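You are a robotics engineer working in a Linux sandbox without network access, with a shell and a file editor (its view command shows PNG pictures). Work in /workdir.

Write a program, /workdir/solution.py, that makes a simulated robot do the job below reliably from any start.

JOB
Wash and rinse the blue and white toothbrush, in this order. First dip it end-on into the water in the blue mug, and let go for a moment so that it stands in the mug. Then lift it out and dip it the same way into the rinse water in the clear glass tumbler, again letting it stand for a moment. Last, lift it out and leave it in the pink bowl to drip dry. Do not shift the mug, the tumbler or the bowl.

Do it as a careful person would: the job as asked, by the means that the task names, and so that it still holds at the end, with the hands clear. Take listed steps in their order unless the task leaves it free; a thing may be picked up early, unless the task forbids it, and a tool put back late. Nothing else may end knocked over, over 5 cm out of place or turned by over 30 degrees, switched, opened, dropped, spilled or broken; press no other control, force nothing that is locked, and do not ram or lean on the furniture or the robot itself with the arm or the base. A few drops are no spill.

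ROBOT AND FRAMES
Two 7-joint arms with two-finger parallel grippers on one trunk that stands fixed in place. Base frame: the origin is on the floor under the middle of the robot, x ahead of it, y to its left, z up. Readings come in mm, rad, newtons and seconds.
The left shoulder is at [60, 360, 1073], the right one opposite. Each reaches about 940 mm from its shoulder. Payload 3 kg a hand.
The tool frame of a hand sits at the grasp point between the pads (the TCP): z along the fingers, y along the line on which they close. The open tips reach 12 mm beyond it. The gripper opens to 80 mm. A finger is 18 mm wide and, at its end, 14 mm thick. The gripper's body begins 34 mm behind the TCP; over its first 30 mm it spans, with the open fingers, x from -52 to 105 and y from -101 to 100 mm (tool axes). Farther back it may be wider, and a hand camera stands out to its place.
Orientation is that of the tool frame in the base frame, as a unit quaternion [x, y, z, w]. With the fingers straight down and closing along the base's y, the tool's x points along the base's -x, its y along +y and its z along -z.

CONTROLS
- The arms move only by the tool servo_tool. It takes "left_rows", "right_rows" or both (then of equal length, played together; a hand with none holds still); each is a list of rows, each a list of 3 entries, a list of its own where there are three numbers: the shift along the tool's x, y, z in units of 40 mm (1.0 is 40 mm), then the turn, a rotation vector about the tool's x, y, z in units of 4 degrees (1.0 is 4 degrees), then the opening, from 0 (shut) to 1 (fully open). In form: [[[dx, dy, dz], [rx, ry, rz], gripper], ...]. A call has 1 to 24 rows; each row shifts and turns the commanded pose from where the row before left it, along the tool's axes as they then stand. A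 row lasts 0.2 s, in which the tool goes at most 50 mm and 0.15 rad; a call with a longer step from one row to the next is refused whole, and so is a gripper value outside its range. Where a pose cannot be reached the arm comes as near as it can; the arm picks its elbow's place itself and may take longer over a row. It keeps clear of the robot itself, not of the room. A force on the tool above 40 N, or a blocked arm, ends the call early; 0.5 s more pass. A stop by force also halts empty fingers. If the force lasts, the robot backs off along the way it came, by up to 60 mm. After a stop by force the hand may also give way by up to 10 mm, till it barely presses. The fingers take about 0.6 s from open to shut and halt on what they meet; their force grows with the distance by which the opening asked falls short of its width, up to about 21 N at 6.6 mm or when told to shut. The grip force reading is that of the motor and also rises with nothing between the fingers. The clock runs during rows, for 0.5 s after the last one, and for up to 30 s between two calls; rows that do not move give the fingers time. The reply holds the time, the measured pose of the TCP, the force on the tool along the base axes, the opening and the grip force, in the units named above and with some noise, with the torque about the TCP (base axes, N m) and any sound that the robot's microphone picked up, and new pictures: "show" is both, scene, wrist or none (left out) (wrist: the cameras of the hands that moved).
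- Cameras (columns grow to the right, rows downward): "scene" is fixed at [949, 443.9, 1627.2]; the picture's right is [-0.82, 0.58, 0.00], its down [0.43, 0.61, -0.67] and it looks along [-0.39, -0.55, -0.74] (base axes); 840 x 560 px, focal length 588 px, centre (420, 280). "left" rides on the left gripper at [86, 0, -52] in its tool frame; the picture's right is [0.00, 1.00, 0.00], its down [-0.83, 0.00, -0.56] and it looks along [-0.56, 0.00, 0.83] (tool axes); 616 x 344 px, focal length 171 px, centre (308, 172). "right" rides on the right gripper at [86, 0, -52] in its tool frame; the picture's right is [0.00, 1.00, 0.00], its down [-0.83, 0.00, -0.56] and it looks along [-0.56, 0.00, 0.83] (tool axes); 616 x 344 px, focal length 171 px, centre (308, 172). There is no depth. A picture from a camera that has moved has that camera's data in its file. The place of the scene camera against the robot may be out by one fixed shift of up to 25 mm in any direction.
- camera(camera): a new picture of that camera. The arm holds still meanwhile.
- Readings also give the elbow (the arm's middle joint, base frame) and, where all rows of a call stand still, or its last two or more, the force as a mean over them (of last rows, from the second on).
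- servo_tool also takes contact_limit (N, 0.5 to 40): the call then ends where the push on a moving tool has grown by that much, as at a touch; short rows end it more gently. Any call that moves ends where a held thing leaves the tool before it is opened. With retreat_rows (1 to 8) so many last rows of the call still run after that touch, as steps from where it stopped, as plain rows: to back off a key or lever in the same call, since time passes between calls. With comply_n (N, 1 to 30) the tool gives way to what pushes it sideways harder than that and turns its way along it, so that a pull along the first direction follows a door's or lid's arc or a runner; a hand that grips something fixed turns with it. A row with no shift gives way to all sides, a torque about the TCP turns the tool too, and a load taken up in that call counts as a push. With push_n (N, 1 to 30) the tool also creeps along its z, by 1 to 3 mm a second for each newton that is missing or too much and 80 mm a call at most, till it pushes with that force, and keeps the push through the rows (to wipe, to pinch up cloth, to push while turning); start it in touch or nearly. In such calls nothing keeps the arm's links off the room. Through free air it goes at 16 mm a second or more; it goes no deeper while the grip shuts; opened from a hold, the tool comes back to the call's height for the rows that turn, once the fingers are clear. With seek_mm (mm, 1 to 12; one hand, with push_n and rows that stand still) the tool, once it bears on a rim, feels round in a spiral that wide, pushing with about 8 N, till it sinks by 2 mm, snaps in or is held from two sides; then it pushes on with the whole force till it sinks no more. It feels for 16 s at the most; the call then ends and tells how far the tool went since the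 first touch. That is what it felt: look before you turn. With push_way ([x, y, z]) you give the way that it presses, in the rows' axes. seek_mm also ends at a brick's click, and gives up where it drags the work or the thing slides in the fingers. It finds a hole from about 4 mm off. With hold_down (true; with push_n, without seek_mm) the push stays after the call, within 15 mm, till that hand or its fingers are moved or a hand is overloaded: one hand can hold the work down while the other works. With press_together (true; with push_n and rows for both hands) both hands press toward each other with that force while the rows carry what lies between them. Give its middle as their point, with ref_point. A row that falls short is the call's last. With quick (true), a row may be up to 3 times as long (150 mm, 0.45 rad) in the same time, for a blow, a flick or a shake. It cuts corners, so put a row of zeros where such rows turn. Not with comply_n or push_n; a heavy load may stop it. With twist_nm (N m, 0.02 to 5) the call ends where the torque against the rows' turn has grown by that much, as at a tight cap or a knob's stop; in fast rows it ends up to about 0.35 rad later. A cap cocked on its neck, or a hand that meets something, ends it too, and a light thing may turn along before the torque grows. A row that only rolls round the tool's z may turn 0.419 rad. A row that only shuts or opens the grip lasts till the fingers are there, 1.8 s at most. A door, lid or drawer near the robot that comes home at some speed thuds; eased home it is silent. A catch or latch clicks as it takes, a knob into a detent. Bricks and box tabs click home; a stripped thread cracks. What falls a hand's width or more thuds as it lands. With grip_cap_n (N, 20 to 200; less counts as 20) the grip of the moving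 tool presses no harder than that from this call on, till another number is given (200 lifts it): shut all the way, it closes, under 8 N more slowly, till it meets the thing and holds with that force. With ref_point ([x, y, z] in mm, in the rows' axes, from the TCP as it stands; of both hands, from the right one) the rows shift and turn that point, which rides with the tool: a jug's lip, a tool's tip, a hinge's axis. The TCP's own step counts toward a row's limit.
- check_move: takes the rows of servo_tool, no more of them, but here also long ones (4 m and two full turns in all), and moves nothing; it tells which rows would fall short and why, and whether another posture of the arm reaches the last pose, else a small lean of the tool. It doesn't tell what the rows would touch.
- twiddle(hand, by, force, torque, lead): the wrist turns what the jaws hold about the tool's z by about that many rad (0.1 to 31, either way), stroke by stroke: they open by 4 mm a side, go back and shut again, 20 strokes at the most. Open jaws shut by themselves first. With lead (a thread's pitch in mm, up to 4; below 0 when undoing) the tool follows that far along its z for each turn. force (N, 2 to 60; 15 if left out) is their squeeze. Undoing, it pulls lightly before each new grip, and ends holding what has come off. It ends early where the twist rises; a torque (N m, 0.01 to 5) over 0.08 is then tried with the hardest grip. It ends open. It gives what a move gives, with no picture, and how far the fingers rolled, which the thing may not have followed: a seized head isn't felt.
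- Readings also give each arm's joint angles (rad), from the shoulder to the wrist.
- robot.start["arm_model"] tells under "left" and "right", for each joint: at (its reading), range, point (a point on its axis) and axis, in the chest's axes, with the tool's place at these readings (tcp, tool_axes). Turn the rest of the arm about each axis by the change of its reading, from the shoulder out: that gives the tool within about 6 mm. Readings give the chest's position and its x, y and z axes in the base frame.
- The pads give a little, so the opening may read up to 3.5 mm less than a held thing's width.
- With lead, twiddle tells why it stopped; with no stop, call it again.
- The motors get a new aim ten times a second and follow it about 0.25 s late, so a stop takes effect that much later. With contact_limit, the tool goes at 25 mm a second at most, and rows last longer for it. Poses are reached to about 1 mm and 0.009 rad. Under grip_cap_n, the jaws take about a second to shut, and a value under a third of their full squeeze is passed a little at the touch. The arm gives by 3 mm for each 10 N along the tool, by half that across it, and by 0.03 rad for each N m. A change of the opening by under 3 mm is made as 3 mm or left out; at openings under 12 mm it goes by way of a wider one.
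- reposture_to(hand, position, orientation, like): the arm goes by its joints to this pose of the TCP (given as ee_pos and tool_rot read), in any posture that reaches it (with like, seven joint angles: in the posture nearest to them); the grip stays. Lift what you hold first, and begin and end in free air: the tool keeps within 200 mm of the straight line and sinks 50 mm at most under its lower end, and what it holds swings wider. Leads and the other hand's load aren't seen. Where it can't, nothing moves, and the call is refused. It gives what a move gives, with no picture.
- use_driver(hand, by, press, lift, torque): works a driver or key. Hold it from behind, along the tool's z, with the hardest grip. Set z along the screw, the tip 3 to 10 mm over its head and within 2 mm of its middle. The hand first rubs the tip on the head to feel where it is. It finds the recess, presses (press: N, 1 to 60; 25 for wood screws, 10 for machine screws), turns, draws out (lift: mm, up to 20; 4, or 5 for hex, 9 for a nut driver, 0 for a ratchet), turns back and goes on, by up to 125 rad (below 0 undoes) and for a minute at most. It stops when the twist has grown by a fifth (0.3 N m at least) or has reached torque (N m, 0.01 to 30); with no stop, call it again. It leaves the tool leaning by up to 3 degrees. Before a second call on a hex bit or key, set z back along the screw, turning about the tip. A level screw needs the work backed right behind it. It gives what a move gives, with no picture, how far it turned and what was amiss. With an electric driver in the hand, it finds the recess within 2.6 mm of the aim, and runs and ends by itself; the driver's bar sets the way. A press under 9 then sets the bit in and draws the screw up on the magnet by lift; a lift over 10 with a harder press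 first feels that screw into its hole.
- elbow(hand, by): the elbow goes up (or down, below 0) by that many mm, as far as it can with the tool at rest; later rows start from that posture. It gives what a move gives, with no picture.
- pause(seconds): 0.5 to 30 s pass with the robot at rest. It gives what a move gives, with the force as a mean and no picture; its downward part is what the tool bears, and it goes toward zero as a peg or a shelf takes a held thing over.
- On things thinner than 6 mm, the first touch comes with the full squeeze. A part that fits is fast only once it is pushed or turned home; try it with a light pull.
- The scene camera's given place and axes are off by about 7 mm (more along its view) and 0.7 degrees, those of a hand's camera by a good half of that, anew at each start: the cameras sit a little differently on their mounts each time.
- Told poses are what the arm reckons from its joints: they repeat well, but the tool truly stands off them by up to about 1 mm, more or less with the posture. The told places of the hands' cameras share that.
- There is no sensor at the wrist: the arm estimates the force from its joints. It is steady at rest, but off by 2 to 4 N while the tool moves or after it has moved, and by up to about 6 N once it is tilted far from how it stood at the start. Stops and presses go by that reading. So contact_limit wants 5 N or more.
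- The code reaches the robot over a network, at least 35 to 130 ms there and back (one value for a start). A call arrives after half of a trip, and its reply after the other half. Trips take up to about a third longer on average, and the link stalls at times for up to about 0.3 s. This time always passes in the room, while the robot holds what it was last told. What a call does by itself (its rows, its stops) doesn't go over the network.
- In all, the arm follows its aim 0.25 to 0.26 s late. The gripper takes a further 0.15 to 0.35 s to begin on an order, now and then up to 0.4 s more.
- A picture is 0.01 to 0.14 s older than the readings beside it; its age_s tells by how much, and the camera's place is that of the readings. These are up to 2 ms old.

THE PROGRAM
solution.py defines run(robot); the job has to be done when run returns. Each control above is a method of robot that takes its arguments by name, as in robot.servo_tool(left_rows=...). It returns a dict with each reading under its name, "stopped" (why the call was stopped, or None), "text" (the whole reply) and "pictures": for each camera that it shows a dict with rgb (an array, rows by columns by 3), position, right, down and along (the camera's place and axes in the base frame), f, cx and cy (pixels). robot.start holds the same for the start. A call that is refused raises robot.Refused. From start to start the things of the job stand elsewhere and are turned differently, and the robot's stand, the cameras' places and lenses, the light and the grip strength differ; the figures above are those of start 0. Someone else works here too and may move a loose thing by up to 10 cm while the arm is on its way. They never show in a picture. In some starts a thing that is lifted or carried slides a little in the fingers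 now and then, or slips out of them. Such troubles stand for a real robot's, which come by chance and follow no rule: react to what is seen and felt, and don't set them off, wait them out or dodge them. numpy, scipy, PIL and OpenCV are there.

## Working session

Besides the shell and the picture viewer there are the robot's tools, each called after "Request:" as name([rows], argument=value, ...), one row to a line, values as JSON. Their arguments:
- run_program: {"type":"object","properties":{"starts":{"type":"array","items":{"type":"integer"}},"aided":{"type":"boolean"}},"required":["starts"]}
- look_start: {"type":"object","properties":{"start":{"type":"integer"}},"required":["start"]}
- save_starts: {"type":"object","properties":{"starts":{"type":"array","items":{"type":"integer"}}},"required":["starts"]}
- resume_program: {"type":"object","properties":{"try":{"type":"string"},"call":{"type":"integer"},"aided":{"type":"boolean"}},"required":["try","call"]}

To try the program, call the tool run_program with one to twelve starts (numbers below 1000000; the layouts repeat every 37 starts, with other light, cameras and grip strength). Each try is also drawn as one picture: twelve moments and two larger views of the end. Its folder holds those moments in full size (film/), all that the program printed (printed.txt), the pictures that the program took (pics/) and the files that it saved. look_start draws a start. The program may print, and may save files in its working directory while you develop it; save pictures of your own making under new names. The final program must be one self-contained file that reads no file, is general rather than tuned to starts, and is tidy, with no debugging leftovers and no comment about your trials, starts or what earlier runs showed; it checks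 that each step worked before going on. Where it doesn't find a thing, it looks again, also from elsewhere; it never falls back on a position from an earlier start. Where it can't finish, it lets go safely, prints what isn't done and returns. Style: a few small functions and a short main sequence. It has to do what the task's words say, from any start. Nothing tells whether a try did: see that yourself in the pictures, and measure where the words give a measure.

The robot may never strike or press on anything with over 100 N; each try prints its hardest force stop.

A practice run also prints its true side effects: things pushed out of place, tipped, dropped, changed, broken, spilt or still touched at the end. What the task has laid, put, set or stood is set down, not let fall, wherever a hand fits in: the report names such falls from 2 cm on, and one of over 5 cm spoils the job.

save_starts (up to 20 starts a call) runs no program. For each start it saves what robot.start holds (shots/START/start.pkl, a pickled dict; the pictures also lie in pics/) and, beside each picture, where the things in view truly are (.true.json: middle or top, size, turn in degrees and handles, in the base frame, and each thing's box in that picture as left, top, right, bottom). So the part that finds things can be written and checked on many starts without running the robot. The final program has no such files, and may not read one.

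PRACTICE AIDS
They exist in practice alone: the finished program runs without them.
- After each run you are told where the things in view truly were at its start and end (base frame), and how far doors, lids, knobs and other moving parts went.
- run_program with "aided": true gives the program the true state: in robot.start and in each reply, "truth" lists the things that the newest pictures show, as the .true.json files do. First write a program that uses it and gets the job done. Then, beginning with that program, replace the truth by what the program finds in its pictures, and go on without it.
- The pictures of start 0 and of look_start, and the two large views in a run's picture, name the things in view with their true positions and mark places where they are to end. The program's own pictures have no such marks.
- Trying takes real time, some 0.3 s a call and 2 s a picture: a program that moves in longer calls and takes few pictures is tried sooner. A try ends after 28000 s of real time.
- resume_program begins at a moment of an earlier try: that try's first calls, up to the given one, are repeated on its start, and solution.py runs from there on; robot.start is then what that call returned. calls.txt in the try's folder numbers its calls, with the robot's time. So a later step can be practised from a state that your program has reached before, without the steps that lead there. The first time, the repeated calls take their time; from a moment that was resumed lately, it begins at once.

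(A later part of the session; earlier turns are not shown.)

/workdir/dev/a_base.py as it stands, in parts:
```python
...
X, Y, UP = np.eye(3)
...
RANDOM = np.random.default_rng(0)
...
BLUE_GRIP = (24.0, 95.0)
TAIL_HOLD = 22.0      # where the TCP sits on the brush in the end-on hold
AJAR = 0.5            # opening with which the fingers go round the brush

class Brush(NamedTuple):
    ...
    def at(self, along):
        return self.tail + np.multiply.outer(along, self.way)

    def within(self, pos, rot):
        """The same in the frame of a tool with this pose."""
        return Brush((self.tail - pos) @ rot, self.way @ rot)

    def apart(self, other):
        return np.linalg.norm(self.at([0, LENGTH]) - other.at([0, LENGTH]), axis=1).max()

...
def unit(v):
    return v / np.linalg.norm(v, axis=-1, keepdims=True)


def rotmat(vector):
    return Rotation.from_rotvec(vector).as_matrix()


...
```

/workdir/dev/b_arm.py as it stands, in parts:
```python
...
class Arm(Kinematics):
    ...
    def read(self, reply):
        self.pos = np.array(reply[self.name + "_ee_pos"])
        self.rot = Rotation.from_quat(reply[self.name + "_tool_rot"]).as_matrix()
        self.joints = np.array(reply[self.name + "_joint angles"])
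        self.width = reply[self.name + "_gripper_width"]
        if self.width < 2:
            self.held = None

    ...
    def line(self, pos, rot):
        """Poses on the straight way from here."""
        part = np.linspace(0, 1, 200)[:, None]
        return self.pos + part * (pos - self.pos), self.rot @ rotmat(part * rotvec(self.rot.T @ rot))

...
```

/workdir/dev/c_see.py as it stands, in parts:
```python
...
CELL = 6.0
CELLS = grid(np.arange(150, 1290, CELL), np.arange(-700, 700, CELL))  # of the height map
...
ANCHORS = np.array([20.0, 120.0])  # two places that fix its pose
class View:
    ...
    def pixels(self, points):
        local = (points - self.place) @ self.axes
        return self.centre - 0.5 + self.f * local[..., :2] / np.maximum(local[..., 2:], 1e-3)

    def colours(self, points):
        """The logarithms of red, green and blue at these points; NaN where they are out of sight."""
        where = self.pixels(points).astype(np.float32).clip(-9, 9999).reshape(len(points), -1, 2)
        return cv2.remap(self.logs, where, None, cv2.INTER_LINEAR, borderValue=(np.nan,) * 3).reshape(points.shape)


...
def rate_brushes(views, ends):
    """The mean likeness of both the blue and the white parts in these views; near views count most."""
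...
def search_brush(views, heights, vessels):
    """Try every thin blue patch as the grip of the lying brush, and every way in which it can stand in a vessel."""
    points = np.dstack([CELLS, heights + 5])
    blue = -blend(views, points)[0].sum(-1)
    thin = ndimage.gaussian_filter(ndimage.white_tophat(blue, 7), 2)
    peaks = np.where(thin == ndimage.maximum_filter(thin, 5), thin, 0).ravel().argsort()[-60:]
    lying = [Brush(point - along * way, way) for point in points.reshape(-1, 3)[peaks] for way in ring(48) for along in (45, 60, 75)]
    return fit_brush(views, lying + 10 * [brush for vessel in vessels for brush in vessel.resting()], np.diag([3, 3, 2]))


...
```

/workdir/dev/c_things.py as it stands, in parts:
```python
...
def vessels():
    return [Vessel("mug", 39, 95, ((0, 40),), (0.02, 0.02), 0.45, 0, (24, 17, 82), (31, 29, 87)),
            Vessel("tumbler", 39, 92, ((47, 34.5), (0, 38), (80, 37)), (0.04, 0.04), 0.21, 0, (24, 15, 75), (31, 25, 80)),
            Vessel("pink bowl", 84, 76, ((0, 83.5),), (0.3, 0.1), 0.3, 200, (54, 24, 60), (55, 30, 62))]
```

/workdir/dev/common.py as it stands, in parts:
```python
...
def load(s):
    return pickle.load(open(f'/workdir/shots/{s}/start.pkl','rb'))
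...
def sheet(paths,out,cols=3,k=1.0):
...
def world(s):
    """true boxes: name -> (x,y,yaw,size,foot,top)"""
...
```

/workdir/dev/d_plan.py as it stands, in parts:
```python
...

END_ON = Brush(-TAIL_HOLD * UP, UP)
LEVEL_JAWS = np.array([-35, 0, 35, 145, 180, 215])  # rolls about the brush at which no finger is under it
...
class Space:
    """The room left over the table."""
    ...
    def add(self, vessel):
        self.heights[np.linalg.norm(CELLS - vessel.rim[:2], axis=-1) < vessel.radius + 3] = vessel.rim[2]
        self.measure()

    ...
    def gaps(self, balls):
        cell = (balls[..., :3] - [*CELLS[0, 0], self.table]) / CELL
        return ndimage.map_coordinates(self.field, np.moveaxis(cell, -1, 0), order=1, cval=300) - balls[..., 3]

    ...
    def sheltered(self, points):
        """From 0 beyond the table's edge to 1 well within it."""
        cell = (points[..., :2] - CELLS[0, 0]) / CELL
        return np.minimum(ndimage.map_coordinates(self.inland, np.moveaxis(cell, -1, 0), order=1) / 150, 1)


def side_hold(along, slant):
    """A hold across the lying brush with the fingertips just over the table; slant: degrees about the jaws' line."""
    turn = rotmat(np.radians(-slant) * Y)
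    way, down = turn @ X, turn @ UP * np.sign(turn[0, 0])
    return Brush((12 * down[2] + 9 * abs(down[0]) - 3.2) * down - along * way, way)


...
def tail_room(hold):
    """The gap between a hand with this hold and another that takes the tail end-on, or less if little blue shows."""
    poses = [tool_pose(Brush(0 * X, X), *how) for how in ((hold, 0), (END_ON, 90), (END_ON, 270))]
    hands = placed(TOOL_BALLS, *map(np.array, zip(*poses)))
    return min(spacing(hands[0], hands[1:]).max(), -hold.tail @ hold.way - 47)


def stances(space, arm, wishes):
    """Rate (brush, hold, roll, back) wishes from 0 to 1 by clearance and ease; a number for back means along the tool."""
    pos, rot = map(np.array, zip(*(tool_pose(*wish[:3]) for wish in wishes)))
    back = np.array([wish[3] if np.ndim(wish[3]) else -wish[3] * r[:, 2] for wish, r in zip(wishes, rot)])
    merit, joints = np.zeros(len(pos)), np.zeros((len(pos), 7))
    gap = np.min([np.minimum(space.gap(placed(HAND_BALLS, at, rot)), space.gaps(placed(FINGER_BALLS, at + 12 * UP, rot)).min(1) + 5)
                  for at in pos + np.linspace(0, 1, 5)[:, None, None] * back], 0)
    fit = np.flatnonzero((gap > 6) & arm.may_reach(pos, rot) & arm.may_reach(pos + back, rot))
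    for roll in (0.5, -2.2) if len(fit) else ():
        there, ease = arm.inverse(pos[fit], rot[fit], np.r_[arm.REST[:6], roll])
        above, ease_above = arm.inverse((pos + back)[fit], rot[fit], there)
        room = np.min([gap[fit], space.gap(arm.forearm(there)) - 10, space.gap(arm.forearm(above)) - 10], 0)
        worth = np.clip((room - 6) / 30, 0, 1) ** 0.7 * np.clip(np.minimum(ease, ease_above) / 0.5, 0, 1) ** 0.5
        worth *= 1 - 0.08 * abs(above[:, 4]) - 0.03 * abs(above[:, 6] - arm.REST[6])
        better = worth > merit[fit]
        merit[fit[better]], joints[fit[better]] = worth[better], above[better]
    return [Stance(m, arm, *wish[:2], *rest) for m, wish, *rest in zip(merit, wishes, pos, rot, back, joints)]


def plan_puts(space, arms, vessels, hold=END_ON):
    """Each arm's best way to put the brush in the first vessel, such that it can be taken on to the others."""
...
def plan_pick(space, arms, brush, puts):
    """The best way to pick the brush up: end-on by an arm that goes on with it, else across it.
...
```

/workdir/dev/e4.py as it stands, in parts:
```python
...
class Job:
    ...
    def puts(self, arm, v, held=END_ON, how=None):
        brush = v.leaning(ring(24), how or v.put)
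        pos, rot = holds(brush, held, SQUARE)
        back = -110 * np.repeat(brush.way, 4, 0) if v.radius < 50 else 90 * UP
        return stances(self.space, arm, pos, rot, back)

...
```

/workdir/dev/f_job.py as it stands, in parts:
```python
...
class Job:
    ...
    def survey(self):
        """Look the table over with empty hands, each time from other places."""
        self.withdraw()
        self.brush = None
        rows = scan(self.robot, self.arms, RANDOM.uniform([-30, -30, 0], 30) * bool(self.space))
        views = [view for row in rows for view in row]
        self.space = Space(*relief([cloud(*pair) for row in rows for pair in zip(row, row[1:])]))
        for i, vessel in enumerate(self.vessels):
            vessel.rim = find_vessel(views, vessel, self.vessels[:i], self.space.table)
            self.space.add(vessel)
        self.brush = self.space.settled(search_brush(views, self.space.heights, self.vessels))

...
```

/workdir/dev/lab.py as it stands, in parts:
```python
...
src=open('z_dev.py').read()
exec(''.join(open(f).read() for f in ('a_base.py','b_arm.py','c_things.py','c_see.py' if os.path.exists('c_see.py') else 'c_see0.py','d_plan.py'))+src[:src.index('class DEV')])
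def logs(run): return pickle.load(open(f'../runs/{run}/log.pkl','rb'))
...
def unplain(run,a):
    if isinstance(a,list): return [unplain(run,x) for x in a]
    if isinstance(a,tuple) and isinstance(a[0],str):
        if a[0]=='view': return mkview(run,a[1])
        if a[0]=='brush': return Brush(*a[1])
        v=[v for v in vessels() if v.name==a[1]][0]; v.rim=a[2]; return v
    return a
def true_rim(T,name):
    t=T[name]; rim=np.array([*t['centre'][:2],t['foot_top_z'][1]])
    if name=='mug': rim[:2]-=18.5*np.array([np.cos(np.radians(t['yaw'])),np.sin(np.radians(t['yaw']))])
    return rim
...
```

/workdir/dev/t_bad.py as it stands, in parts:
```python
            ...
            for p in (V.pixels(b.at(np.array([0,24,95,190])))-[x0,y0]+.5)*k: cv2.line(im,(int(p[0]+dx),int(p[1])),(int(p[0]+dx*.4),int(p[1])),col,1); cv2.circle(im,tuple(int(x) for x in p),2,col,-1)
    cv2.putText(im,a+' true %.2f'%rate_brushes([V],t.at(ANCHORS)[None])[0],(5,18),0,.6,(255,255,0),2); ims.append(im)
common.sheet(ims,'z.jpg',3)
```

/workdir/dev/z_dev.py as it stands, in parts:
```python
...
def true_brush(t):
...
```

```bash
cd /workdir/runs; sed -n '/^45 /,/^68 /p' 010_start142/trace.txt | cut -c1-230 | sed 's/stopped in row.*got//' ; echo; sed -n '/^68 /,/^87 /p' 010_start121/trace.txt | cut -c1-230 | sed 's/stopped in row.*one//'
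```

```text
45 servo_tool 134.1 None ([588.0, 11.0, 1031.0], 9.0) ([400.0, -400.0, 1261.0], 40.6) ([602.0, -2.0, 994.0], -40.0, 103, [866.0, 1050.0])
46 servo_tool 139.3 None ([602.0, 1.0, 918.0], 9.0) ([400.0, -400.0, 1261.0], 40.6) ([615.0, -13.0, 882.0], -39.0, 103, [754.0, 938.0])
47 servo_tool 141.0 None ([602.0, 1.0, 918.0], 60.3) ([400.0, -400.0, 1261.0], 40.6) ([610.0, -6.0, 869.0], -42.0, 99, [753.0, 921.0])
48 pause 143.6 None ([602.0, 1.0, 918.0], 60.3) ([400.0, -400.0, 1261.0], 40.6) ([610.0, -6.0, 869.0], -42.0, 99, [753.0, 921.0])
49 camera None None ([610.0, -6.0, 869.0], -42.0, 99, [753.0, 921.0])
50 servo_tool 146.0 None ([588.0, 12.0, 1030.0], 60.3) ([400.0, -400.0, 1261.0], 40.6) ([610.0, -6.0, 869.0], -42.0, 99, [753.0, 921.0])
51 camera None None ([610.0, -6.0, 869.0], -42.0, 99, [753.0, 921.0])
    fit_brush /put 2 score 0.63 [583.  17. 919.] [ 0.43 -0.39 -0.82] err [-3.  1.  3.] [-1.  0.  4.] [ 0. -1.  6.]
== /pick
52 servo_tool 154.3 None ([402.0, 401.0, 1260.0], 40.3) ([400.0, -400.0, 1261.0], 40.6) ([610.0, -6.0, 869.0], -42.0, 99, [753.0, 921.0])
== /pick/grasp
== /pick/grasp/hover ('right', 0.83, array([593.,   8., 901.]), array([ -0.,  -0., -22.]), array([0., 0., 1.]))
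53 servo_tool 159.7 None ([402.0, 401.0, 1261.0], 40.3) ([565.0, 34.0, 957.0], 40.6) ([610.0, -6.0, 869.0], -42.0, 99, [753.0, 921.0])
54 camera None None ([610.0, -6.0, 869.0], -42.0, 99, [753.0, 921.0])
55 servo_tool 161.6 None ([402.0, 401.0, 1261.0], 40.3) ([606.0, 47.0, 973.0], 40.6) ([610.0, -6.0, 869.0], -42.0, 99, [753.0, 921.0])
56 camera None None ([610.0, -6.0, 869.0], -42.0, 99, [753.0, 921.0])
    fit_brush /pick/grasp 2 score 0.7 [587.  14. 923.] [ 0.41 -0.33 -0.85] err [1. 0. 6.] [1. 4. 5.] [0. 7. 3.]
57 servo_tool 165.4 None ([402.0, 401.0, 1261.0], 40.3) ([578.0, 23.0, 939.0], 40.6) ([610.0, -6.0, 869.0], -42.0, 99, [753.0, 921.0])
58 camera None None ([610.0, -6.0, 869.0], -42.0, 99, [753.0, 921.0])
    fit_brush /pick/grasp 3 score 0.71 [587.  14. 924.] [ 0.41 -0.32 -0.85] err [1. 0. 7.] [0. 4. 5.] [0. 8. 3.]
59 servo_tool 168.7 None ([402.0, 401.0, 1261.0], 40.3) ([594.0, 9.0, 909.0], 40.6) ([610.0, -6.0, 869.0], -42.0, 99, [753.0, 921.0])
60 camera None None ([610.0, -6.0, 869.0], -42.0, 99, [753.0, 921.0])
    fit_brush /pick/grasp 4 score 0.71 [587.  14. 924.] [ 0.42 -0.32 -0.85] err [0. 0. 7.] [1. 4. 5.] [1. 9. 4.]
61 servo_tool 171.4 None ([402.0, 401.0, 1261.0], 40.3) ([595.0, 7.0, 905.0], 40.6) ([610.0, -6.0, 869.0], -42.0, 99, [753.0, 921.0])
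62 servo_tool 173.0 None ([402.0, 401.0, 1261.0], 40.3) ([595.0, 7.0, 906.0], 9.0) ([612.0, -4.0, 871.0], -42.0, 110, [754.0, 923.0])
63 servo_tool 176.0 None ([402.0, 401.0, 1261.0], 40.3) ([571.0, 20.0, 1017.0], 9.0) ([589.0, 9.0, 982.0], -40.0, 111, [866.0, 1033.0])
== /put
== /put/hover ('right', 0.89, array([665., 233., 920.]), array([ -0.,  -0., -22.]), array([0., 0., 1.]))
64 servo_tool 181.8 None ([402.0, 401.0, 1260.0], 40.3) ([658.0, 221.0, 1024.0], 9.0) ([667.0, 237.0, 988.0], 51.0, 104, [859.0, 1044.0])
65 camera None None ([667.0, 237.0, 988.0], 51.0, 104, [860.0, 1044.0])
    fit_brush /put 1 score 0.62 [ 655.  209. 1044.] [ 0.2   0.4  -0.89] err [ 1. -9.  4.] [-1. -1.  6.] [-4.  9. 10.]
    find_rim tumbler [692. 281. 841.] err [ 2.5  2.8 -0.7]
66 servo_tool 184.2 None ([402.0, 401.0, 1261.0], 40.3) ([655.0, 223.0, 1025.0], 9.0) ([664.0, 238.0, 988.0], 47.0, 104, [858.0, 1045.0])
67 servo_tool 189.2  ([402.0, 401.0, 1261.0], 40.3) ([662.0, 235.0, 
68 servo_tool 191.2 None ([402.0, 401.0, 1261.0], 40.3) ([662.0, 235.0, 926.0], 59.7) ([663.0, 233.0, 872.0], 55.0, 111, [759.0, 922.0])

68 camera None None ([639.0, 142.0, 871.0], -17.0, 120, [759.0, 921.0])
69 servo_tool 181.3 None ([623.0, 149.0, 1027.0], 60.4) ([399.0, -400.0, 1259.0], 39.8) ([639.0, 142.0, 871.0], -17.0, 120, [759.0, 921.0])
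70 camera None None ([639.0, 142.0, 871.0], -17.0, 120, [759.0, 921.0])
    fit_brush /put 2 score 0.81 [604. 153. 913.] [ 0.62 -0.21 -0.76] err [-1.  0. -2.] [ 0. -2. -0.] [ 1. -4.  1.]
== /pick
71 servo_tool 187.4 None ([401.0, 400.0, 1260.0], 40.5) ([399.0, -400.0, 1259.0], 39.8) ([639.0, 142.0, 871.0], -17.0, 120, [759.0, 921.0])
== /pick/grasp
== /pick/grasp/hover ('right', 0.86, array([617., 149., 897.]), array([ -0.,  -0., -22.]), array([0., 0., 1.]))
72 servo_tool 193.8 None ([401.0, 400.0, 1260.0], 40.5) ([584.0, 139.0, 965.0], 39.8) ([639.0, 142.0, 871.0], -17.0, 120, [759.0, 921.0])
73 servo_tool 194.8 None ([401.0, 400.0, 1260.0], 40.5) ([570.0, 164.0, 949.0], 39.8) ([639.0, 142.0, 871.0], -17.0, 120, [759.0, 921.0])
74 camera None None ([639.0, 142.0, 871.0], -17.0, 120, [759.0, 921.0])
75 servo_tool 196.6 None ([401.0, 400.0, 1260.0], 40.5) ([600.0, 193.0, 966.0], 39.8) ([639.0, 142.0, 871.0], -17.0, 120, [759.0, 921.0])
76 camera None None ([639.0, 142.0, 871.0], -17.0, 120, [759.0, 921.0])
    fit_brush /pick/grasp 2 score 0.85 [603. 152. 916.] [ 0.62 -0.16 -0.77] err [-1.  0.  0.] [-0.  2.  0.] [1. 5. 1.]
77 servo_tool 200.0 None ([401.0, 400.0, 1260.0], 40.5) ([591.0, 157.0, 930.0], 39.8) ([639.0, 142.0, 871.0], -17.0, 120, [759.0, 921.0])
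78 camera None None ([639.0, 142.0, 871.0], -17.0, 120, [759.0, 921.0])
    fit_brush /pick/grasp 3 score 0.84 [604. 152. 916.] [ 0.61 -0.15 -0.77] err [-1.  0.  0.] [-0.  2.  0.] [1. 5. 0.]
79 servo_tool 203.4 None ([401.0, 400.0, 1260.0], 40.5) ([614.0, 150.0, 902.0], 39.8) ([639.0, 142.0, 871.0], -17.0, 120, [759.0, 921.0])
80 camera None None ([639.0, 142.0, 871.0], -17.0, 120, [759.0, 921.0])
    fit_brush /pick/grasp 4 score 0.84 [603. 152. 915.] [ 0.62 -0.15 -0.77] err [-1.  0. -0.] [-0.  3. -0.] [ 1.  6. -0.]
81 servo_tool 206.0 None ([401.0, 400.0, 1260.0], 40.5) ([617.0, 149.0, 898.0], 39.8) ([639.0, 142.0, 871.0], -17.0, 120, [759.0, 921.0])
82 servo_tool 207.8 None ([401.0, 400.0, 1260.0], 40.5) ([617.0, 148.0, 899.0], 9.4) ([639.0, 143.0, 872.0], -15.0, 121, [760.0, 921.0])
83 servo_tool 210.5 None ([401.0, 400.0, 1260.0], 40.5) ([584.0, 149.0, 1004.0], 9.4) ([607.0, 143.0, 978.0], -13.0, 122, [867.0, 1026.0])
== /put
== /put/hover ('right', 0.92, array([ 813., -339.,  981.]), array([ -0.,  -0., -22.]), array([0., 0., 1.]))
84 servo_tool 214.9  ([401.0, 400.0, 1260.0], 40.5) ([741.0, -74.0, 1193.0], 0.0) ([687.0, -145.0, 771.0], 41.0, 24, [748.0, 7
   TEXT clock: 214.9
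left_ee_pos: [400.8, 399.9, 1260.1]
left_tool_rot: [0.001, 1.0, -0.001, -0.001]
left_contact_force: [0.1, -0.6, 0.2]
left_torque: [0.08, 0.0, -0.03]
left_gripper_width: 40.5
left_grasp_force: 0.0
left_joint angles: [0.124, -0.663, -0.159, 2.192, -0.096, 1.607, -0.009]
left_elbow: [-68.2, 389.0, 1372.1]
right_ee_pos: [741.0, -73.7, 1192.7]
right_tool_rot: [-0.672, 0.727, -0.053, 0.126]
right_contact_force: [-0.7, 1.4, 0.6]
right_torque: [-0.22, -0.09, -0.05]
right_gripper_width: 0.0
right_grasp_force: 32.1
right_joint angles: [-0.162, 0.56, 0.827, 1.22, -0.475, 1.258, -0.876]
right
!! /put/hover the brush has slipped out of the fingers
!! /put the brush has slipped out of the fingers
== /glance
85 pause 216.9 None ([401.0, 400.0, 1260.0], 40.5) ([741.0, -74.0, 1193.0], 0.0) ([703.0, -169.0, 757.0], 44.0, 174, [741.0, 768.0])
86 camera None None ([703.0, -169.0, 757.0], 44.0, 174, [741.0, 768.0])
87 camera None None ([703.0, -169.0, 757.0], 44.0, 174, [741.0, 768.0])
```

```bash
cd /workdir/dev; cat > t_rest.py <<'EOF'
from lab import *
# true standing poses after release, and in-hand pose at the next put
for run in sorted(glob.glob('../runs/'+sys.argv[1]+'_start*')):
    run=run.split('/')[-1]; out=[]
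    for e in logs(run):
        if e['fn']=='fit_brush' and e['stage']=='/put':
            t=true_brush(e['T']['toothbrush']); m=e['args'][0][-1][1]['arm']
            if len(e['args'][0])==2:
                name=min(('mug','tumbler','pink bowl'),key=lambda n:np.linalg.norm((true_rim(e['T'],n)-t.at(150))[:2])); rim=true_rim(e['T'],name)
                c=unit(t.way*[1,1,0]); tip=t.at(190)-rim
                out.append('%s lean %.0f off %.0f side %.0f depth %.0f |'%(name[:3],np.degrees(np.arccos(-t.way[2])),tip@c,tip@np.cross(UP,c),-tip[2]))
            else:
                h=t.within(m['pos'],m['rot']); s=-h.tail@h.way; p=h.at(s); f=unplain(run,e['out']).within(m['pos'],m['rot'])
                out.append('[s%.0f x%.0f piv%.0f/%.0f w%.0f]'%(s,p[0],np.degrees(np.arctan2(h.way[0],h.way[2])),np.degrees(np.arctan2(f.way[0],f.way[2])),m['width']))
    print(run[-3:],*out)
EOF
OMP_NUM_THREADS=1 python t_rest.py 010
```

```text
111 [s18 x-4 piv5/-2 w9] mug lean 35 off 31 side -1 depth 82 | [s22 x4 piv-2/-1 w9] tum lean 37 off 28 side -2 depth 77 | [s21 x-4 piv7/-1 w9] pin lean 59 off 37 side -15 depth 66 |
112 [s23 x-1 piv-0/-0 w9] mug lean 34 off 29 side -1 depth 86 | [s19 x-4 piv1/0 w9] tum lean 34 off 22 side 0 depth 79 | [s20 x-4 piv1/-1 w9] pin lean 59 off 42 side 2 depth 65 |
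117 [s22 x-1 piv0/1 w9] mug lean 34 off 30 side -3 depth 84 | [s22 x-2 piv1/-1 w9] tum lean 37 off 30 side 3 depth 78 | [s20 x-1 piv2/-1 w12] pin lean 60 off 41 side -7 depth 66 |
118 [s21 x1 piv1/1 w9] mug lean 34 off 31 side -3 depth 86 | [s22 x0 piv2/2 w9] tum lean 37 off 29 side -0 depth 77 | [s19 x-8 piv6/1 w12] pin lean 59 off 41 side -7 depth 67 |
121 [s17 x-5 piv6/1 w9] mug lean 36 off 31 side -1 depth 83 | [s16 x-7 piv6/5 w9] tum lean 39 off 31 side 0 depth 74 |
125 [s20 x-2 piv3/2 w9] mug lean 34 off 30 side -2 depth 84 | [s24 x3 piv0/1 w9] tum lean 37 off 29 side -3 depth 77 | [s20 x-6 piv8/-0 w9] pin lean 59 off 40 side 7 depth 67 |
132 [s20 x-2 piv1/-2 w9] mug lean 35 off 31 side -2 depth 83 | [s19 x0 piv2/-2 w9] tum lean 39 off 30 side 1 depth 74 | [s21 x-1 piv-0/-2 w12] pin lean 59 off 42 side 0 depth 67 |
135 [s22 x2 piv-1/0 w9] mug lean 34 off 30 side 1 depth 84 | [s21 x-3 piv0/-0 w9] tum lean 36 off 29 side -4 depth 79 | [s21 x-4 piv3/1 w11] pin lean 59 off 42 side 4 depth 67 |
137 [s21 x-0 piv1/2 w9] mug lean 35 off 31 side -2 depth 84 | [s21 x-1 piv2/-2 w11] tum lean 37 off 29 side -1 depth 77 | [s21 x-5 piv3/2 w9] pin lean 58 off 41 side -1 depth 65 |
142 [s16 x-3 piv1/1 w9] mug lean 34 off 30 side 1 depth 86 | [s17 x-5 piv4/-3 w9] tum lean 38 off 29 side -4 depth 75 | [s17 x-5 piv5/-2 w11] pin lean 61 off 45 side -7 depth 61 |
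```

```bash
cd /workdir/dev; cat > t_show.py <<'EOF'
from lab import *
ims=[]
for a in sys.argv[2:]:
    r,n,*i=a.split(':'); run=sys.argv[1]+'_start'+r
    e=[e for e in logs(run) if e['fn'] in('fit_brush','search_brush') and e['n']==int(n)][0]
    V=unplain(run,e['args'][0])[int(i[0]) if i else -1]; o=e['out'] and unplain(run,e['out']); im=V.rgb.copy()
    t=true_brush(e['T']['toothbrush']) if 'toothbrush' in e['T'] else None
    for b,col in((t,(0,255,0)),(o,(255,0,0))):
        if b:
            for p in V.pixels(b.at(np.array([0,24,95,190]))): cv2.circle(im,tuple(int(x) for x in p.clip(-999,999)),2,col,-1)
    cv2.putText(im,a+(' true %.2f'%rate_brushes([V],t.at(ANCHORS)[None])[0] if t else ''),(5,18),0,.6,(255,255,0),2); ims.append(im)
common.sheet(ims,'z.jpg',3)
EOF
OMP_NUM_THREADS=1 python t_show.py 010 118:99 118:103 118:90:0 118:90:1 118:93:0 142:92:0 142:92:1 121:87:1 132:36
```

```text
(no output)
```

View /workdir/dev/z.jpg

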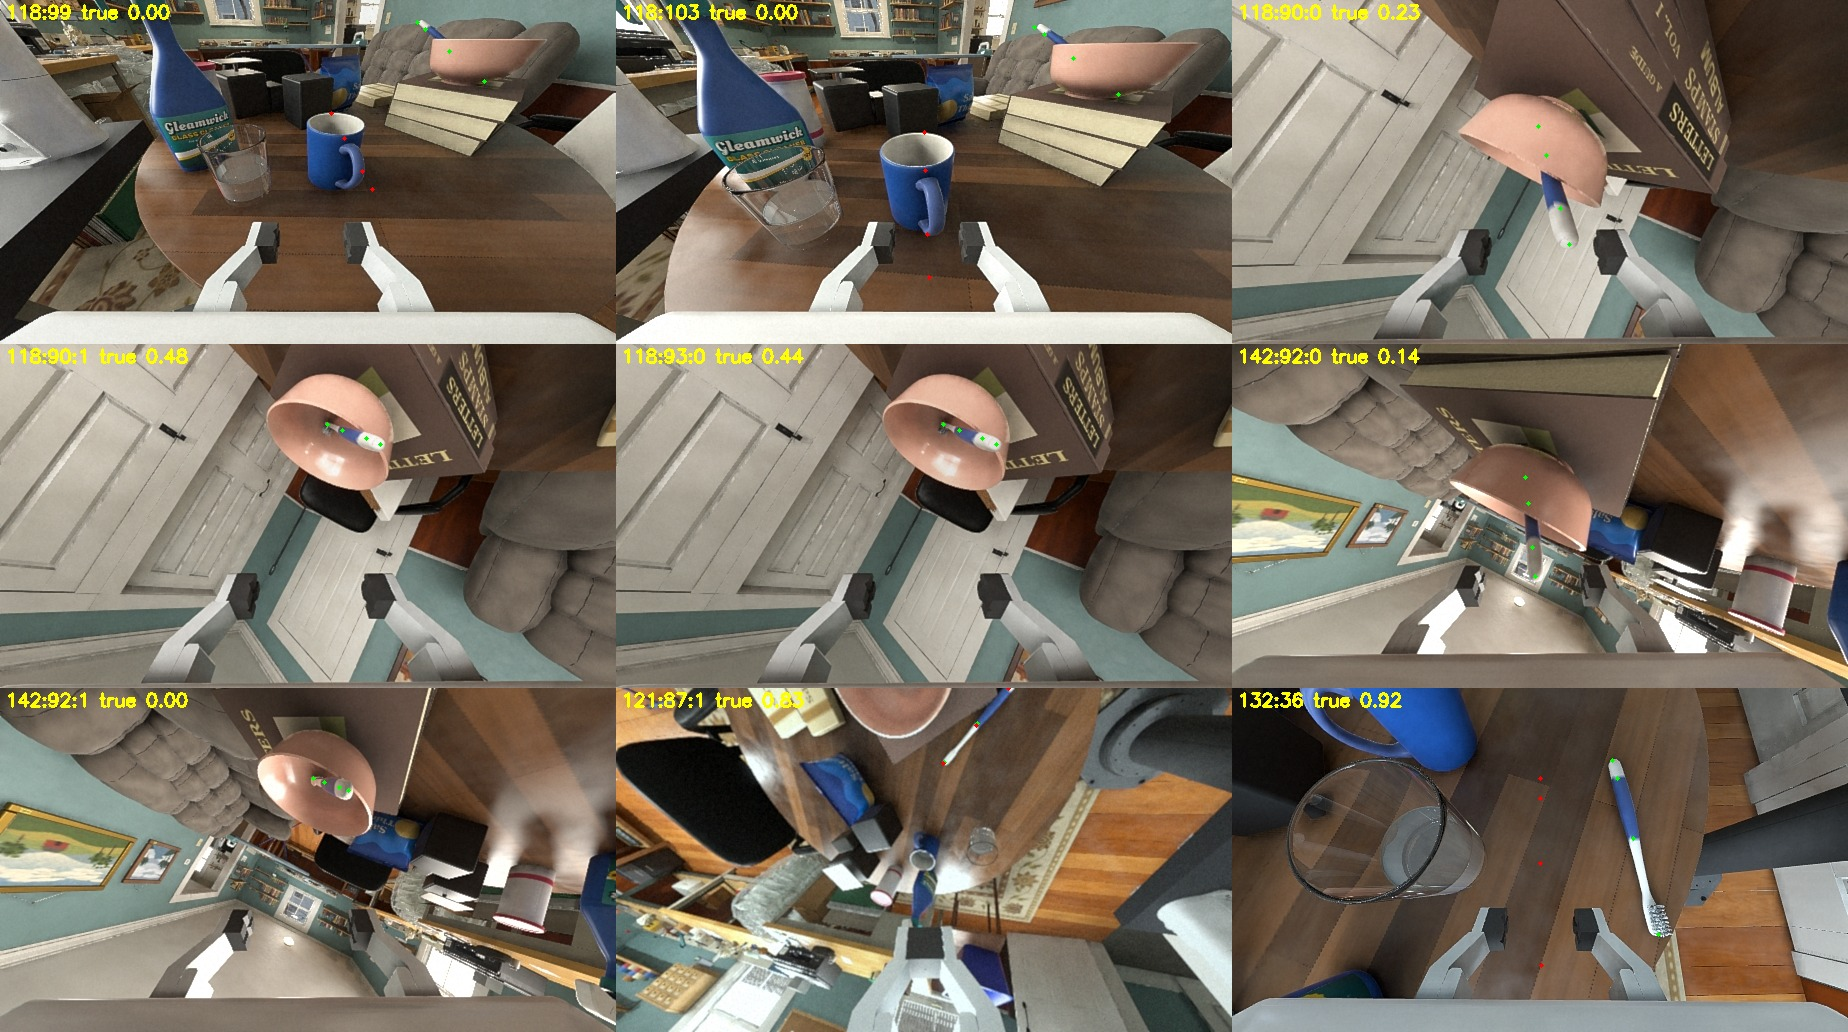

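```bash
cd /workdir/dev; cat > t_sym.py <<'EOF'
import lab
from lab import *
import warnings; warnings.simplefilter('ignore')
def symmetry(views, ends):
    way = unit(ends[:, 1:] - ends[:, :1]); axis = ends[:, :1] + (np.arange(8, 100, 9) - ANCHORS[0])[:, None] * way
    out = 0
    for view in views:
        side = unit(np.cross(way, view.place - axis))
        c = view.colours(axis[:, :, None] + np.arange(-8, 8.1, 1)[:, None] * side[:, :, None])
        g = np.nan_to_num(np.linalg.norm(c[:, :, 1:] - c[:, :, :-1], axis=-1))
        g = np.tanh(g / P['sat'])
        out = out + np.sqrt((g[..., :5] * g[..., :-6:-1]).sum(-1) / 2).mean(1)
    return out / len(views)
def fit(views, guesses, loose=4*np.eye(3)):
    guesses = np.resize([guess.at(ANCHORS) for guess in guesses], (max(len(guesses), 4000), 2, 3))
    ends = guesses + RANDOM.normal(size=guesses.shape) @ loose
    hopeful = np.r_[0, rate_brushes(views, ends).argsort()[-100:]]
    guesses, ends = guesses[hopeful], ends[hopeful]
    for _ in range(20):
        stray = ((((ends[:, None] - guesses) @ np.linalg.inv(loose)) ** 2).sum((2, 3)) + 10 * (hopeful > 0)).min(1)
        elite = ends[(rate_brushes(views, ends) + (P['w'] and P['w']*symmetry(views, ends)) - 0.06 * np.log1p(stray / 8)).argsort()[-30:]]
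        a, b, c = elite[RANDOM.integers(30, size=(3, 200))]
        ends = np.vstack([elite, a + 0.6 * (b - c) + 0.1 * RANDOM.normal(size=a.shape) @ loose])
    first, second = elite[-1]; way = unit(second - first)
    return Brush(first - ANCHORS[0] * way, way)
cases=[]
for run in sorted(glob.glob('../runs/010_start*')):
    run=run.split('/')[-1]
    for e in logs(run):
        if e['fn']=='fit_brush' and 'grasp' in e['stage'] and len(e['args'][0])==4 and 'toothbrush' in e['T']:
            V=unplain(run,e['args'][0]); t=true_brush(e['T']['toothbrush']); g=unplain(run,e['args'][1])
            if g[0].apart(t)<40 and t.tail[2]>800: cases.append((run[-3:],e['n'],V,t,g))
print(len(cases))
for P in (dict(w=0,sat=1),dict(w=.5,sat=.6),dict(w=1.5,sat=.6),dict(w=1.5,sat=2)):
    E=[];t0=time.time()
    for r,n,V,t,g in cases:
        o=fit(V,g); rot=V[-1].meta['arm']['rot']; E.append(np.r_[(o.at(22)-t.at(22))@rot,(o.at(190)-t.at(190))@rot])
    E=np.array(E); print(P,'mean',E.mean(0).round(1),'sd',E.std(0).round(1),'max',abs(E).max(0).round(),'t',round((time.time()-t0)/len(cases),2)); print('   x:',*E[:,0].round().astype(int))
EOF
OMP_NUM_THREADS=1 python t_sym.py
```

```text
30
{'w': 0, 'sat': 1} mean [ 1.9 -0.8 -1.9 -4.4 -0.5 -1.7] sd [2.3 1.6 2.1 5.1 2.5 1.9] max [ 6.  3.  7. 15.  6.  6.] t 1.04
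   x: 4 0 5 0 4 2 1 -2 1 -1 1 6 4 6 -1 0 -2 6 2 1 0 0 3 3 -1 1 2 3 3 3
{'w': 0.5, 'sat': 0.6} mean [ 1.8 -0.8 -2.  -4.2 -0.9 -1.8] sd [2.2 1.2 2.  4.2 2.1 1.8] max [ 6.  3.  7. 13.  5.  6.] t 1.37
   x: 3 -1 6 0 4 2 1 -3 0 0 2 2 4 6 -1 1 -2 6 2 2 1 0 4 4 0 1 2 2 2 3
{'w': 1.5, 'sat': 0.6} mean [ 1.4 -0.7 -2.5 -4.2 -1.2 -2.3] sd [2.  1.1 2.4 4.4 1.6 2.3] max [ 6.  2.  8. 14.  5.  7.] t 1.55
   x: 3 -1 6 1 2 2 1 -3 0 0 1 1 4 4 -1 1 -2 6 3 2 1 1 3 4 1 1 0 2 0 1
{'w': 1.5, 'sat': 2} mean [ 1.6 -0.7 -2.1 -3.9 -1.  -1.9] sd [2.2 1.2 2.1 4.5 2.  1.9] max [ 6.  3.  6. 14.  5.  5.] t 1.75
   x: 4 -1 5 1 3 2 0 -3 0 0 3 1 4 6 -1 2 -2 6 2 1 1 1 3 4 -1 2 1 2 1 3
```

```bash
cd /workdir/dev; python - <<'EOF'
def sub(f,a,b):
    s=open(f).read(); assert s.count(a)==1,(f,a,s.count(a)); open(f,'w').write(s.replace(a,b))
sub('c_things.py','(31, 29, 87)','(34, 30, 84)'); sub('c_things.py','(31, 25, 80)','(37, 29, 77)'); sub('c_things.py','(54, 24, 60), (55, 30, 62)','(55, 28, 60), (59, 41, 66)')
sub('d_plan.py','END_ON = Brush(-TAIL_HOLD * UP, UP)','END_ON = Brush(np.array([2.0, 0.0, -24.0]), UP)  # the hold by the tail, in the tool frame')
sub('a_base.py','TAIL_HOLD = 22.0      # where the TCP sits on the brush in the end-on hold\n','')
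sub('d_plan.py','''        worth *= 1 - 0.08 * abs(above[:, 4]) - 0.03 * abs(above[:, 6] - arm.REST[6])
''','''        worth *= 0.85 + 0.15 * rot[fit, 2, 0] - 0.07 * abs(above[:, 4]) - 0.03 * abs(above[:, 6] - arm.REST[6])  # camera up, wrist straight
''')
sub('c_see.py','points = np.dstack([CELLS, heights + 5])','points = np.dstack([CELLS, ndimage.grey_opening(heights, 17) + 5])  # on broad tops')
EOF
cat > mc.py <<'EOF'
from lab import *
import warnings; warnings.simplefilter('ignore')
class R: pass
def setup(run):
    s=int(run.split('start')[1]); r=R(); r.start=common.load(s%37); arms=[Arm(r,n) for n in('left','right')]
    L=logs(run); sp=Space(*[e for e in L if e['fn']=='relief'][0]['out']); V=vessels()
    for v,e in zip(V,[e for e in L if e['fn']=='find_vessel']): v.rim=e['out']; sp.add(v)
    return s,arms,V,sp
def free(W,b):
    P=b.at(np.linspace(0,190,20))[:,:2]
    for n,(x,y,yaw,a,c,top) in W.items():
        if n in('brush','bowl'): continue
        d=P-[x,y]
        if yaw is None: m=np.hypot(*d.T)<a/2+6
        else:
            t=np.radians(yaw); m=(abs(d@[np.cos(t),np.sin(t)])<a/2+6)&(abs(d@[-np.sin(t),np.cos(t)])<c/2+6)
        if m.any(): return False
    return True
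def samples(s,sp,V,n):
    W=common.world(s); rng=np.random.default_rng(s); x,y,yaw=W['brush'][:3]; out=[]
    def mk(x,y,yaw): w=np.array([np.cos(np.radians(yaw)),np.sin(np.radians(yaw)),0]); return Brush(np.array([x,y,sp.table+4])-95*w,w)
    out.append(('start',mk(x,y,yaw)))
    for kind in('moved','dropped'):
        k=0
        while k<n:
            if kind=='moved': d=unit(rng.normal(size=2))*rng.uniform(50,100); b=mk(x+d[0],y+d[1],yaw+rng.uniform(-20,20))
            else:
                i=rng.integers(3); a=[np.array([600,0]),V[0].rim[:2],V[1].rim[:2]][i]; p=a+rng.uniform()*(V[i].rim[:2]-a)+rng.normal(size=2)*70; b=mk(*p,rng.uniform(0,360))
            if free(W,b) and sp.sheltered(b.at(np.array([50,95,130]))).min()>0.08: out.append((kind,b)); k+=1
    return out
if __name__=='__main__':
    tot={}
    for run in sys.argv[1:]:
        s,arms,V,sp=setup(run); t=time.time(); puts=plan_puts(sp,arms,V); o={}
        for kind,b in samples(s,sp,V,12):
            p=plan_pick(sp,arms,b,puts); c='0' if p.merit<=0 else 'H' if tail_room(p.hold)>6 else 'm'
            o[kind]=o.get(kind,'')+c; tot[kind]=tot.get(kind,'')+c
        print(s,o,[round(p.merit,2) for p in puts.values()],round(time.time()-t),flush=True)
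    print({k:round(v.count('0')/len(v),2) for k,v in tot.items()})
EOF
export OMP_NUM_THREADS=1; python mc.py 010_start{111,112,118,121,132} > /tmp/a.txt & python mc.py 010_start{137,142,117,125,135} > /tmp/b.txt; wait; cat /tmp/a.txt /tmp/b.txt
```

```text
111 {'start': 'H', 'moved': 'mHHHmmmHmHmm', 'dropped': 'H00m00H0H00H'} [np.float64(0.51), np.float64(0.49)] 15
112 {'start': 'H', 'moved': 'mmHHHHHHHHHH', 'dropped': 'HHHmm0mH0HmH'} [np.float64(0.54), np.float64(0.51)] 15
118 {'start': 'H', 'moved': 'HmmmHHmmmmmm', 'dropped': 'H0HH0Hm0000H'} [np.float64(0.55), np.float64(0.5)] 13
121 {'start': 'H', 'moved': 'Hmm0m0mHmHHH', 'dropped': 'H0H0mH0000H0'} [np.float64(0.49), np.float64(0.0)] 13
132 {'start': '0', 'moved': 'HHHHHHHHHH0H', 'dropped': '00HHH0mm00HH'} [np.float64(0.48), np.float64(0.48)] 17
{'start': 0.2, 'moved': 0.05, 'dropped': 0.45}
137 {'start': 'm', 'moved': 'HHHHHHHHHHHm', 'dropped': 'HmHHHHHmHH0m'} [np.float64(0.49), np.float64(0.52)] 17
142 {'start': 'H', 'moved': 'HHHHHHmHHHHH', 'dropped': 'HHHHmmHmHHHm'} [np.float64(0.51), np.float64(0.49)] 17
117 {'start': 'H', 'moved': 'HHHHHHHHHHHH', 'dropped': 'HmH0H00HHHHH'} [np.float64(0.52), np.float64(0.49)] 16
125 {'start': 'H', 'moved': 'HHHHHH0HHHHH', 'dropped': 'm0HHHH00H0HH'} [np.float64(0.49), np.float64(0.0)] 23
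135 {'start': 'H', 'moved': 'HHHHHHHHHHHH', 'dropped': 'HH0H0HmHHHm0'} [np.float64(0.52), np.float64(0.48)] 20
{'start': 0.0, 'moved': 0.02, 'dropped': 0.18}
```

```bash
cd /workdir/dev; cat > mc_draw.py <<'EOF'
from mc import *
ims=[]
for run in sys.argv[1:]:
    s,arms,V,sp=setup(run); puts=plan_puts(sp,arms,V); k=4
    H=np.clip((sp.heights-sp.table)/200,0,1); im=np.dstack([60+195*(H>0)*(.4+.6*H)]*3); im[...,2]+=40*(sp.inland>0); im=cv2.resize(im.clip(0,255).astype('u1'),None,fx=k,fy=k,interpolation=0)
    px=lambda p:tuple(int(v) for v in ((p[:2]-CELLS[0,0])/CELL*k+k/2)[::-1])
    for kind,b in samples(s,sp,V,12):
        if plan_pick(sp,arms,b,puts).merit<=0: cv2.line(im,px(b.tail),px(b.at(190)),(255,0,0) if kind=='dropped' else (255,255,0),2); cv2.circle(im,px(b.at(190)),4,(0,255,0),-1)
    ims.append(im[100:600,170:750][::-1,::-1])
common.sheet(ims,'z.jpg',3)
EOF
OMP_NUM_THREADS=1 python mc_draw.py 010_start{111,118,121,132,125,135}
```

```text
(no output)
```

View /workdir/dev/z.jpg

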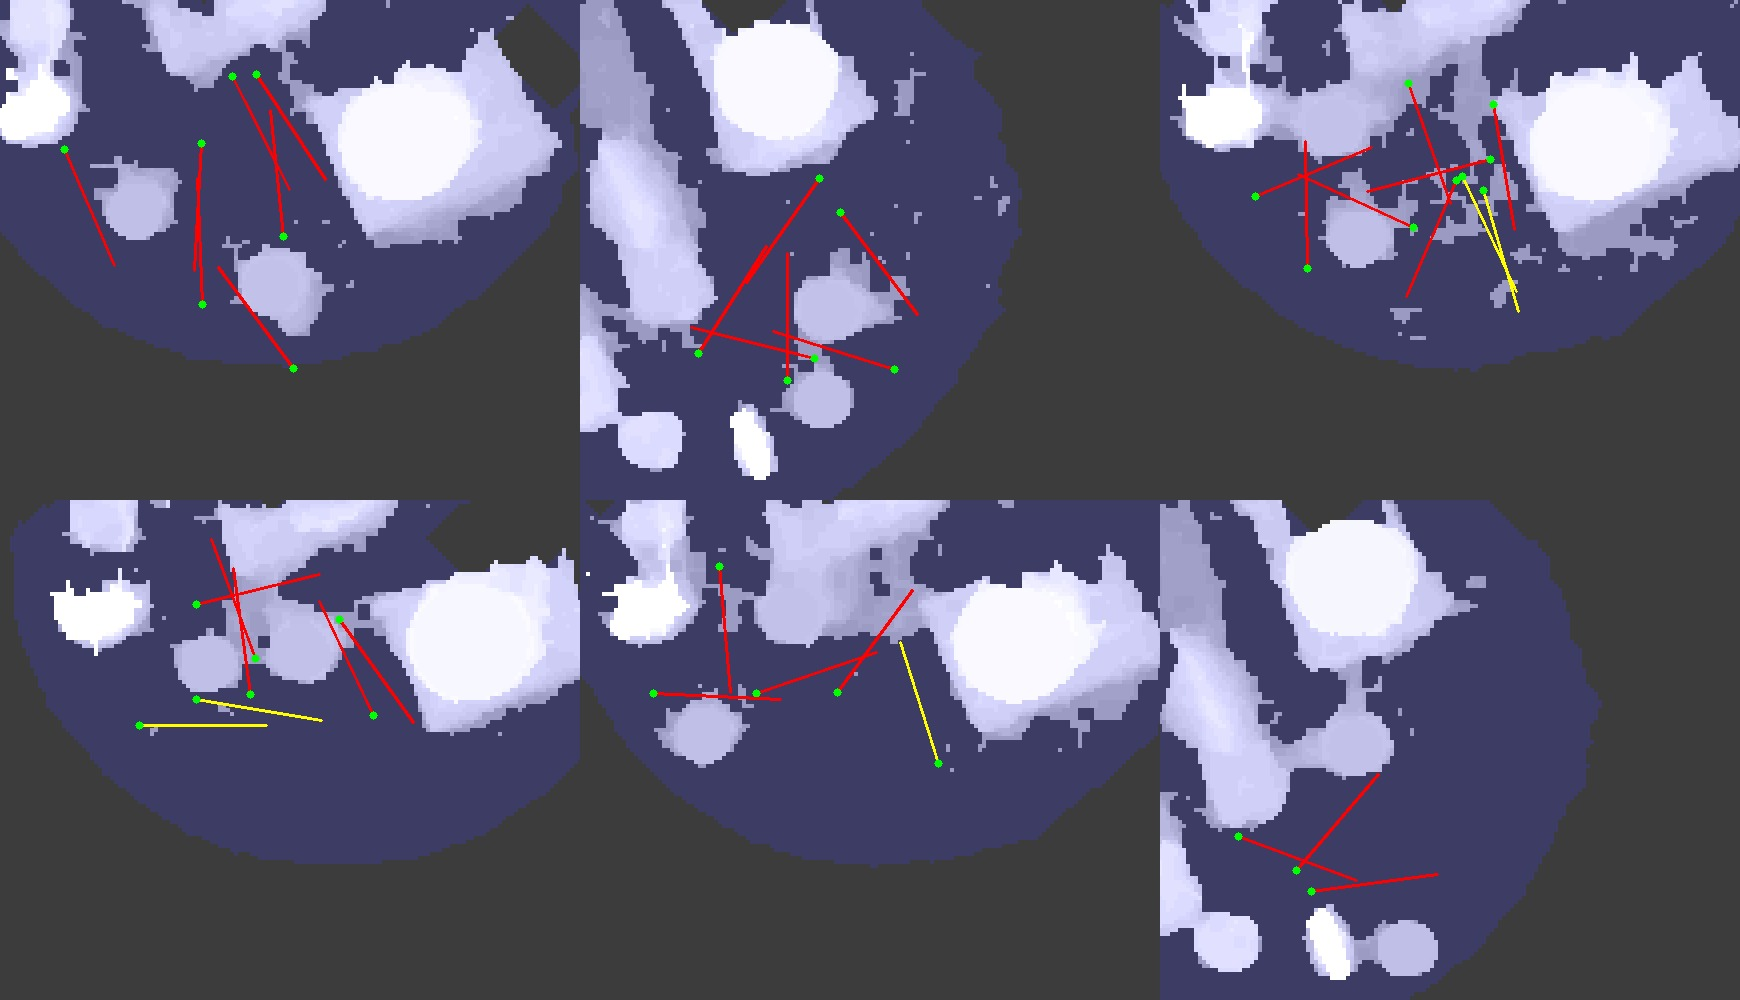

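```bash
cd /workdir/dev; grep -h -A12 '"map bundle"' ../shots/0/pics/000_scene.true.json | tr -d ' \n' | cut -c1-300; echo; cat > mc2.py <<'EOF'
import mc, lab
from mc import *
def cover(sp,arms,b,alongs,slants,skews,margin=5):
    W=[]
    for along,slant,skew in product(alongs,slants,skews):
        def sw(k): way=rotmat(np.radians(k)*UP)@b.way; return Brush(b.at(along)-along*way,way)
        if not skew or min(sp.gaps(sw(skew*f).balls).min() for f in(.5,1))>margin: W.append((sw(skew),side_hold(along,slant),180*(slant>90),100*UP))
    return max(s.merit for a in arms for s in stances(sp,a,W))>0
S0=(-18,0,22,45,180,202,225); S1=S0+(162,)
tot={}
for run in sys.argv[1:]:
    s,arms,V,sp0=setup(run); L=logs(run); t,H=[e for e in L if e['fn']=='relief'][0]['out']
    sp=Space(t,np.where(H>t+55,H,ndimage.grey_opening(H,5)))
    for v in V: sp.add(v)
    for kind,b in samples(s,sp0,V,20):
        r=[cover(sp0,arms,b,range(25,150,20),S0,(0,20,-20,38,-38))]
        for args in ((range(25,150,20),S0,(0,20,-20,38,-38)),(range(5,190,20),S1,(0,20,-20,38,-38)),(range(5,190,20),S1,(0,20,-20,38,-38),-3),(range(5,190,20),S1,(0,20,-20,38,-38,55,-55),-3),(range(5,190,20),S1,(0,20,-20,38,-38,55,-55,70,-70),-3),(range(5,190,20),S1,(0,20,-20,38,-38,55,-55,70,-70,90,-90),-99)):
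            r.append(r[-1] or cover(sp,arms,b,*args))
        tot.setdefault(kind,[]).append(r)
print({k:(len(v),(1-np.mean(v,0)).round(2)) for k,v in tot.items()})
EOF
export OMP_NUM_THREADS=1; python mc2.py 010_start{111,112,118,121,132} > /tmp/a.txt & python mc2.py 010_start{137,142,117,125,135} > /tmp/b.txt; wait; cat /tmp/a.txt /tmp/b.txt
```

```text
{'start': (5, array([0.2, 0. , 0. , 0. , 0. , 0. , 0. ])), 'moved': (100, array([0.05, 0.02, 0.02, 0.02, 0.01, 0.  , 0.  ])), 'dropped': (100, array([0.45, 0.35, 0.23, 0.19, 0.19, 0.16, 0.11]))}
{'start': (5, array([0., 0., 0., 0., 0., 0., 0.])), 'moved': (100, array([0.02, 0.02, 0.  , 0.  , 0.  , 0.  , 0.  ])), 'dropped': (100, array([0.21, 0.16, 0.1 , 0.09, 0.08, 0.07, 0.05]))}
```

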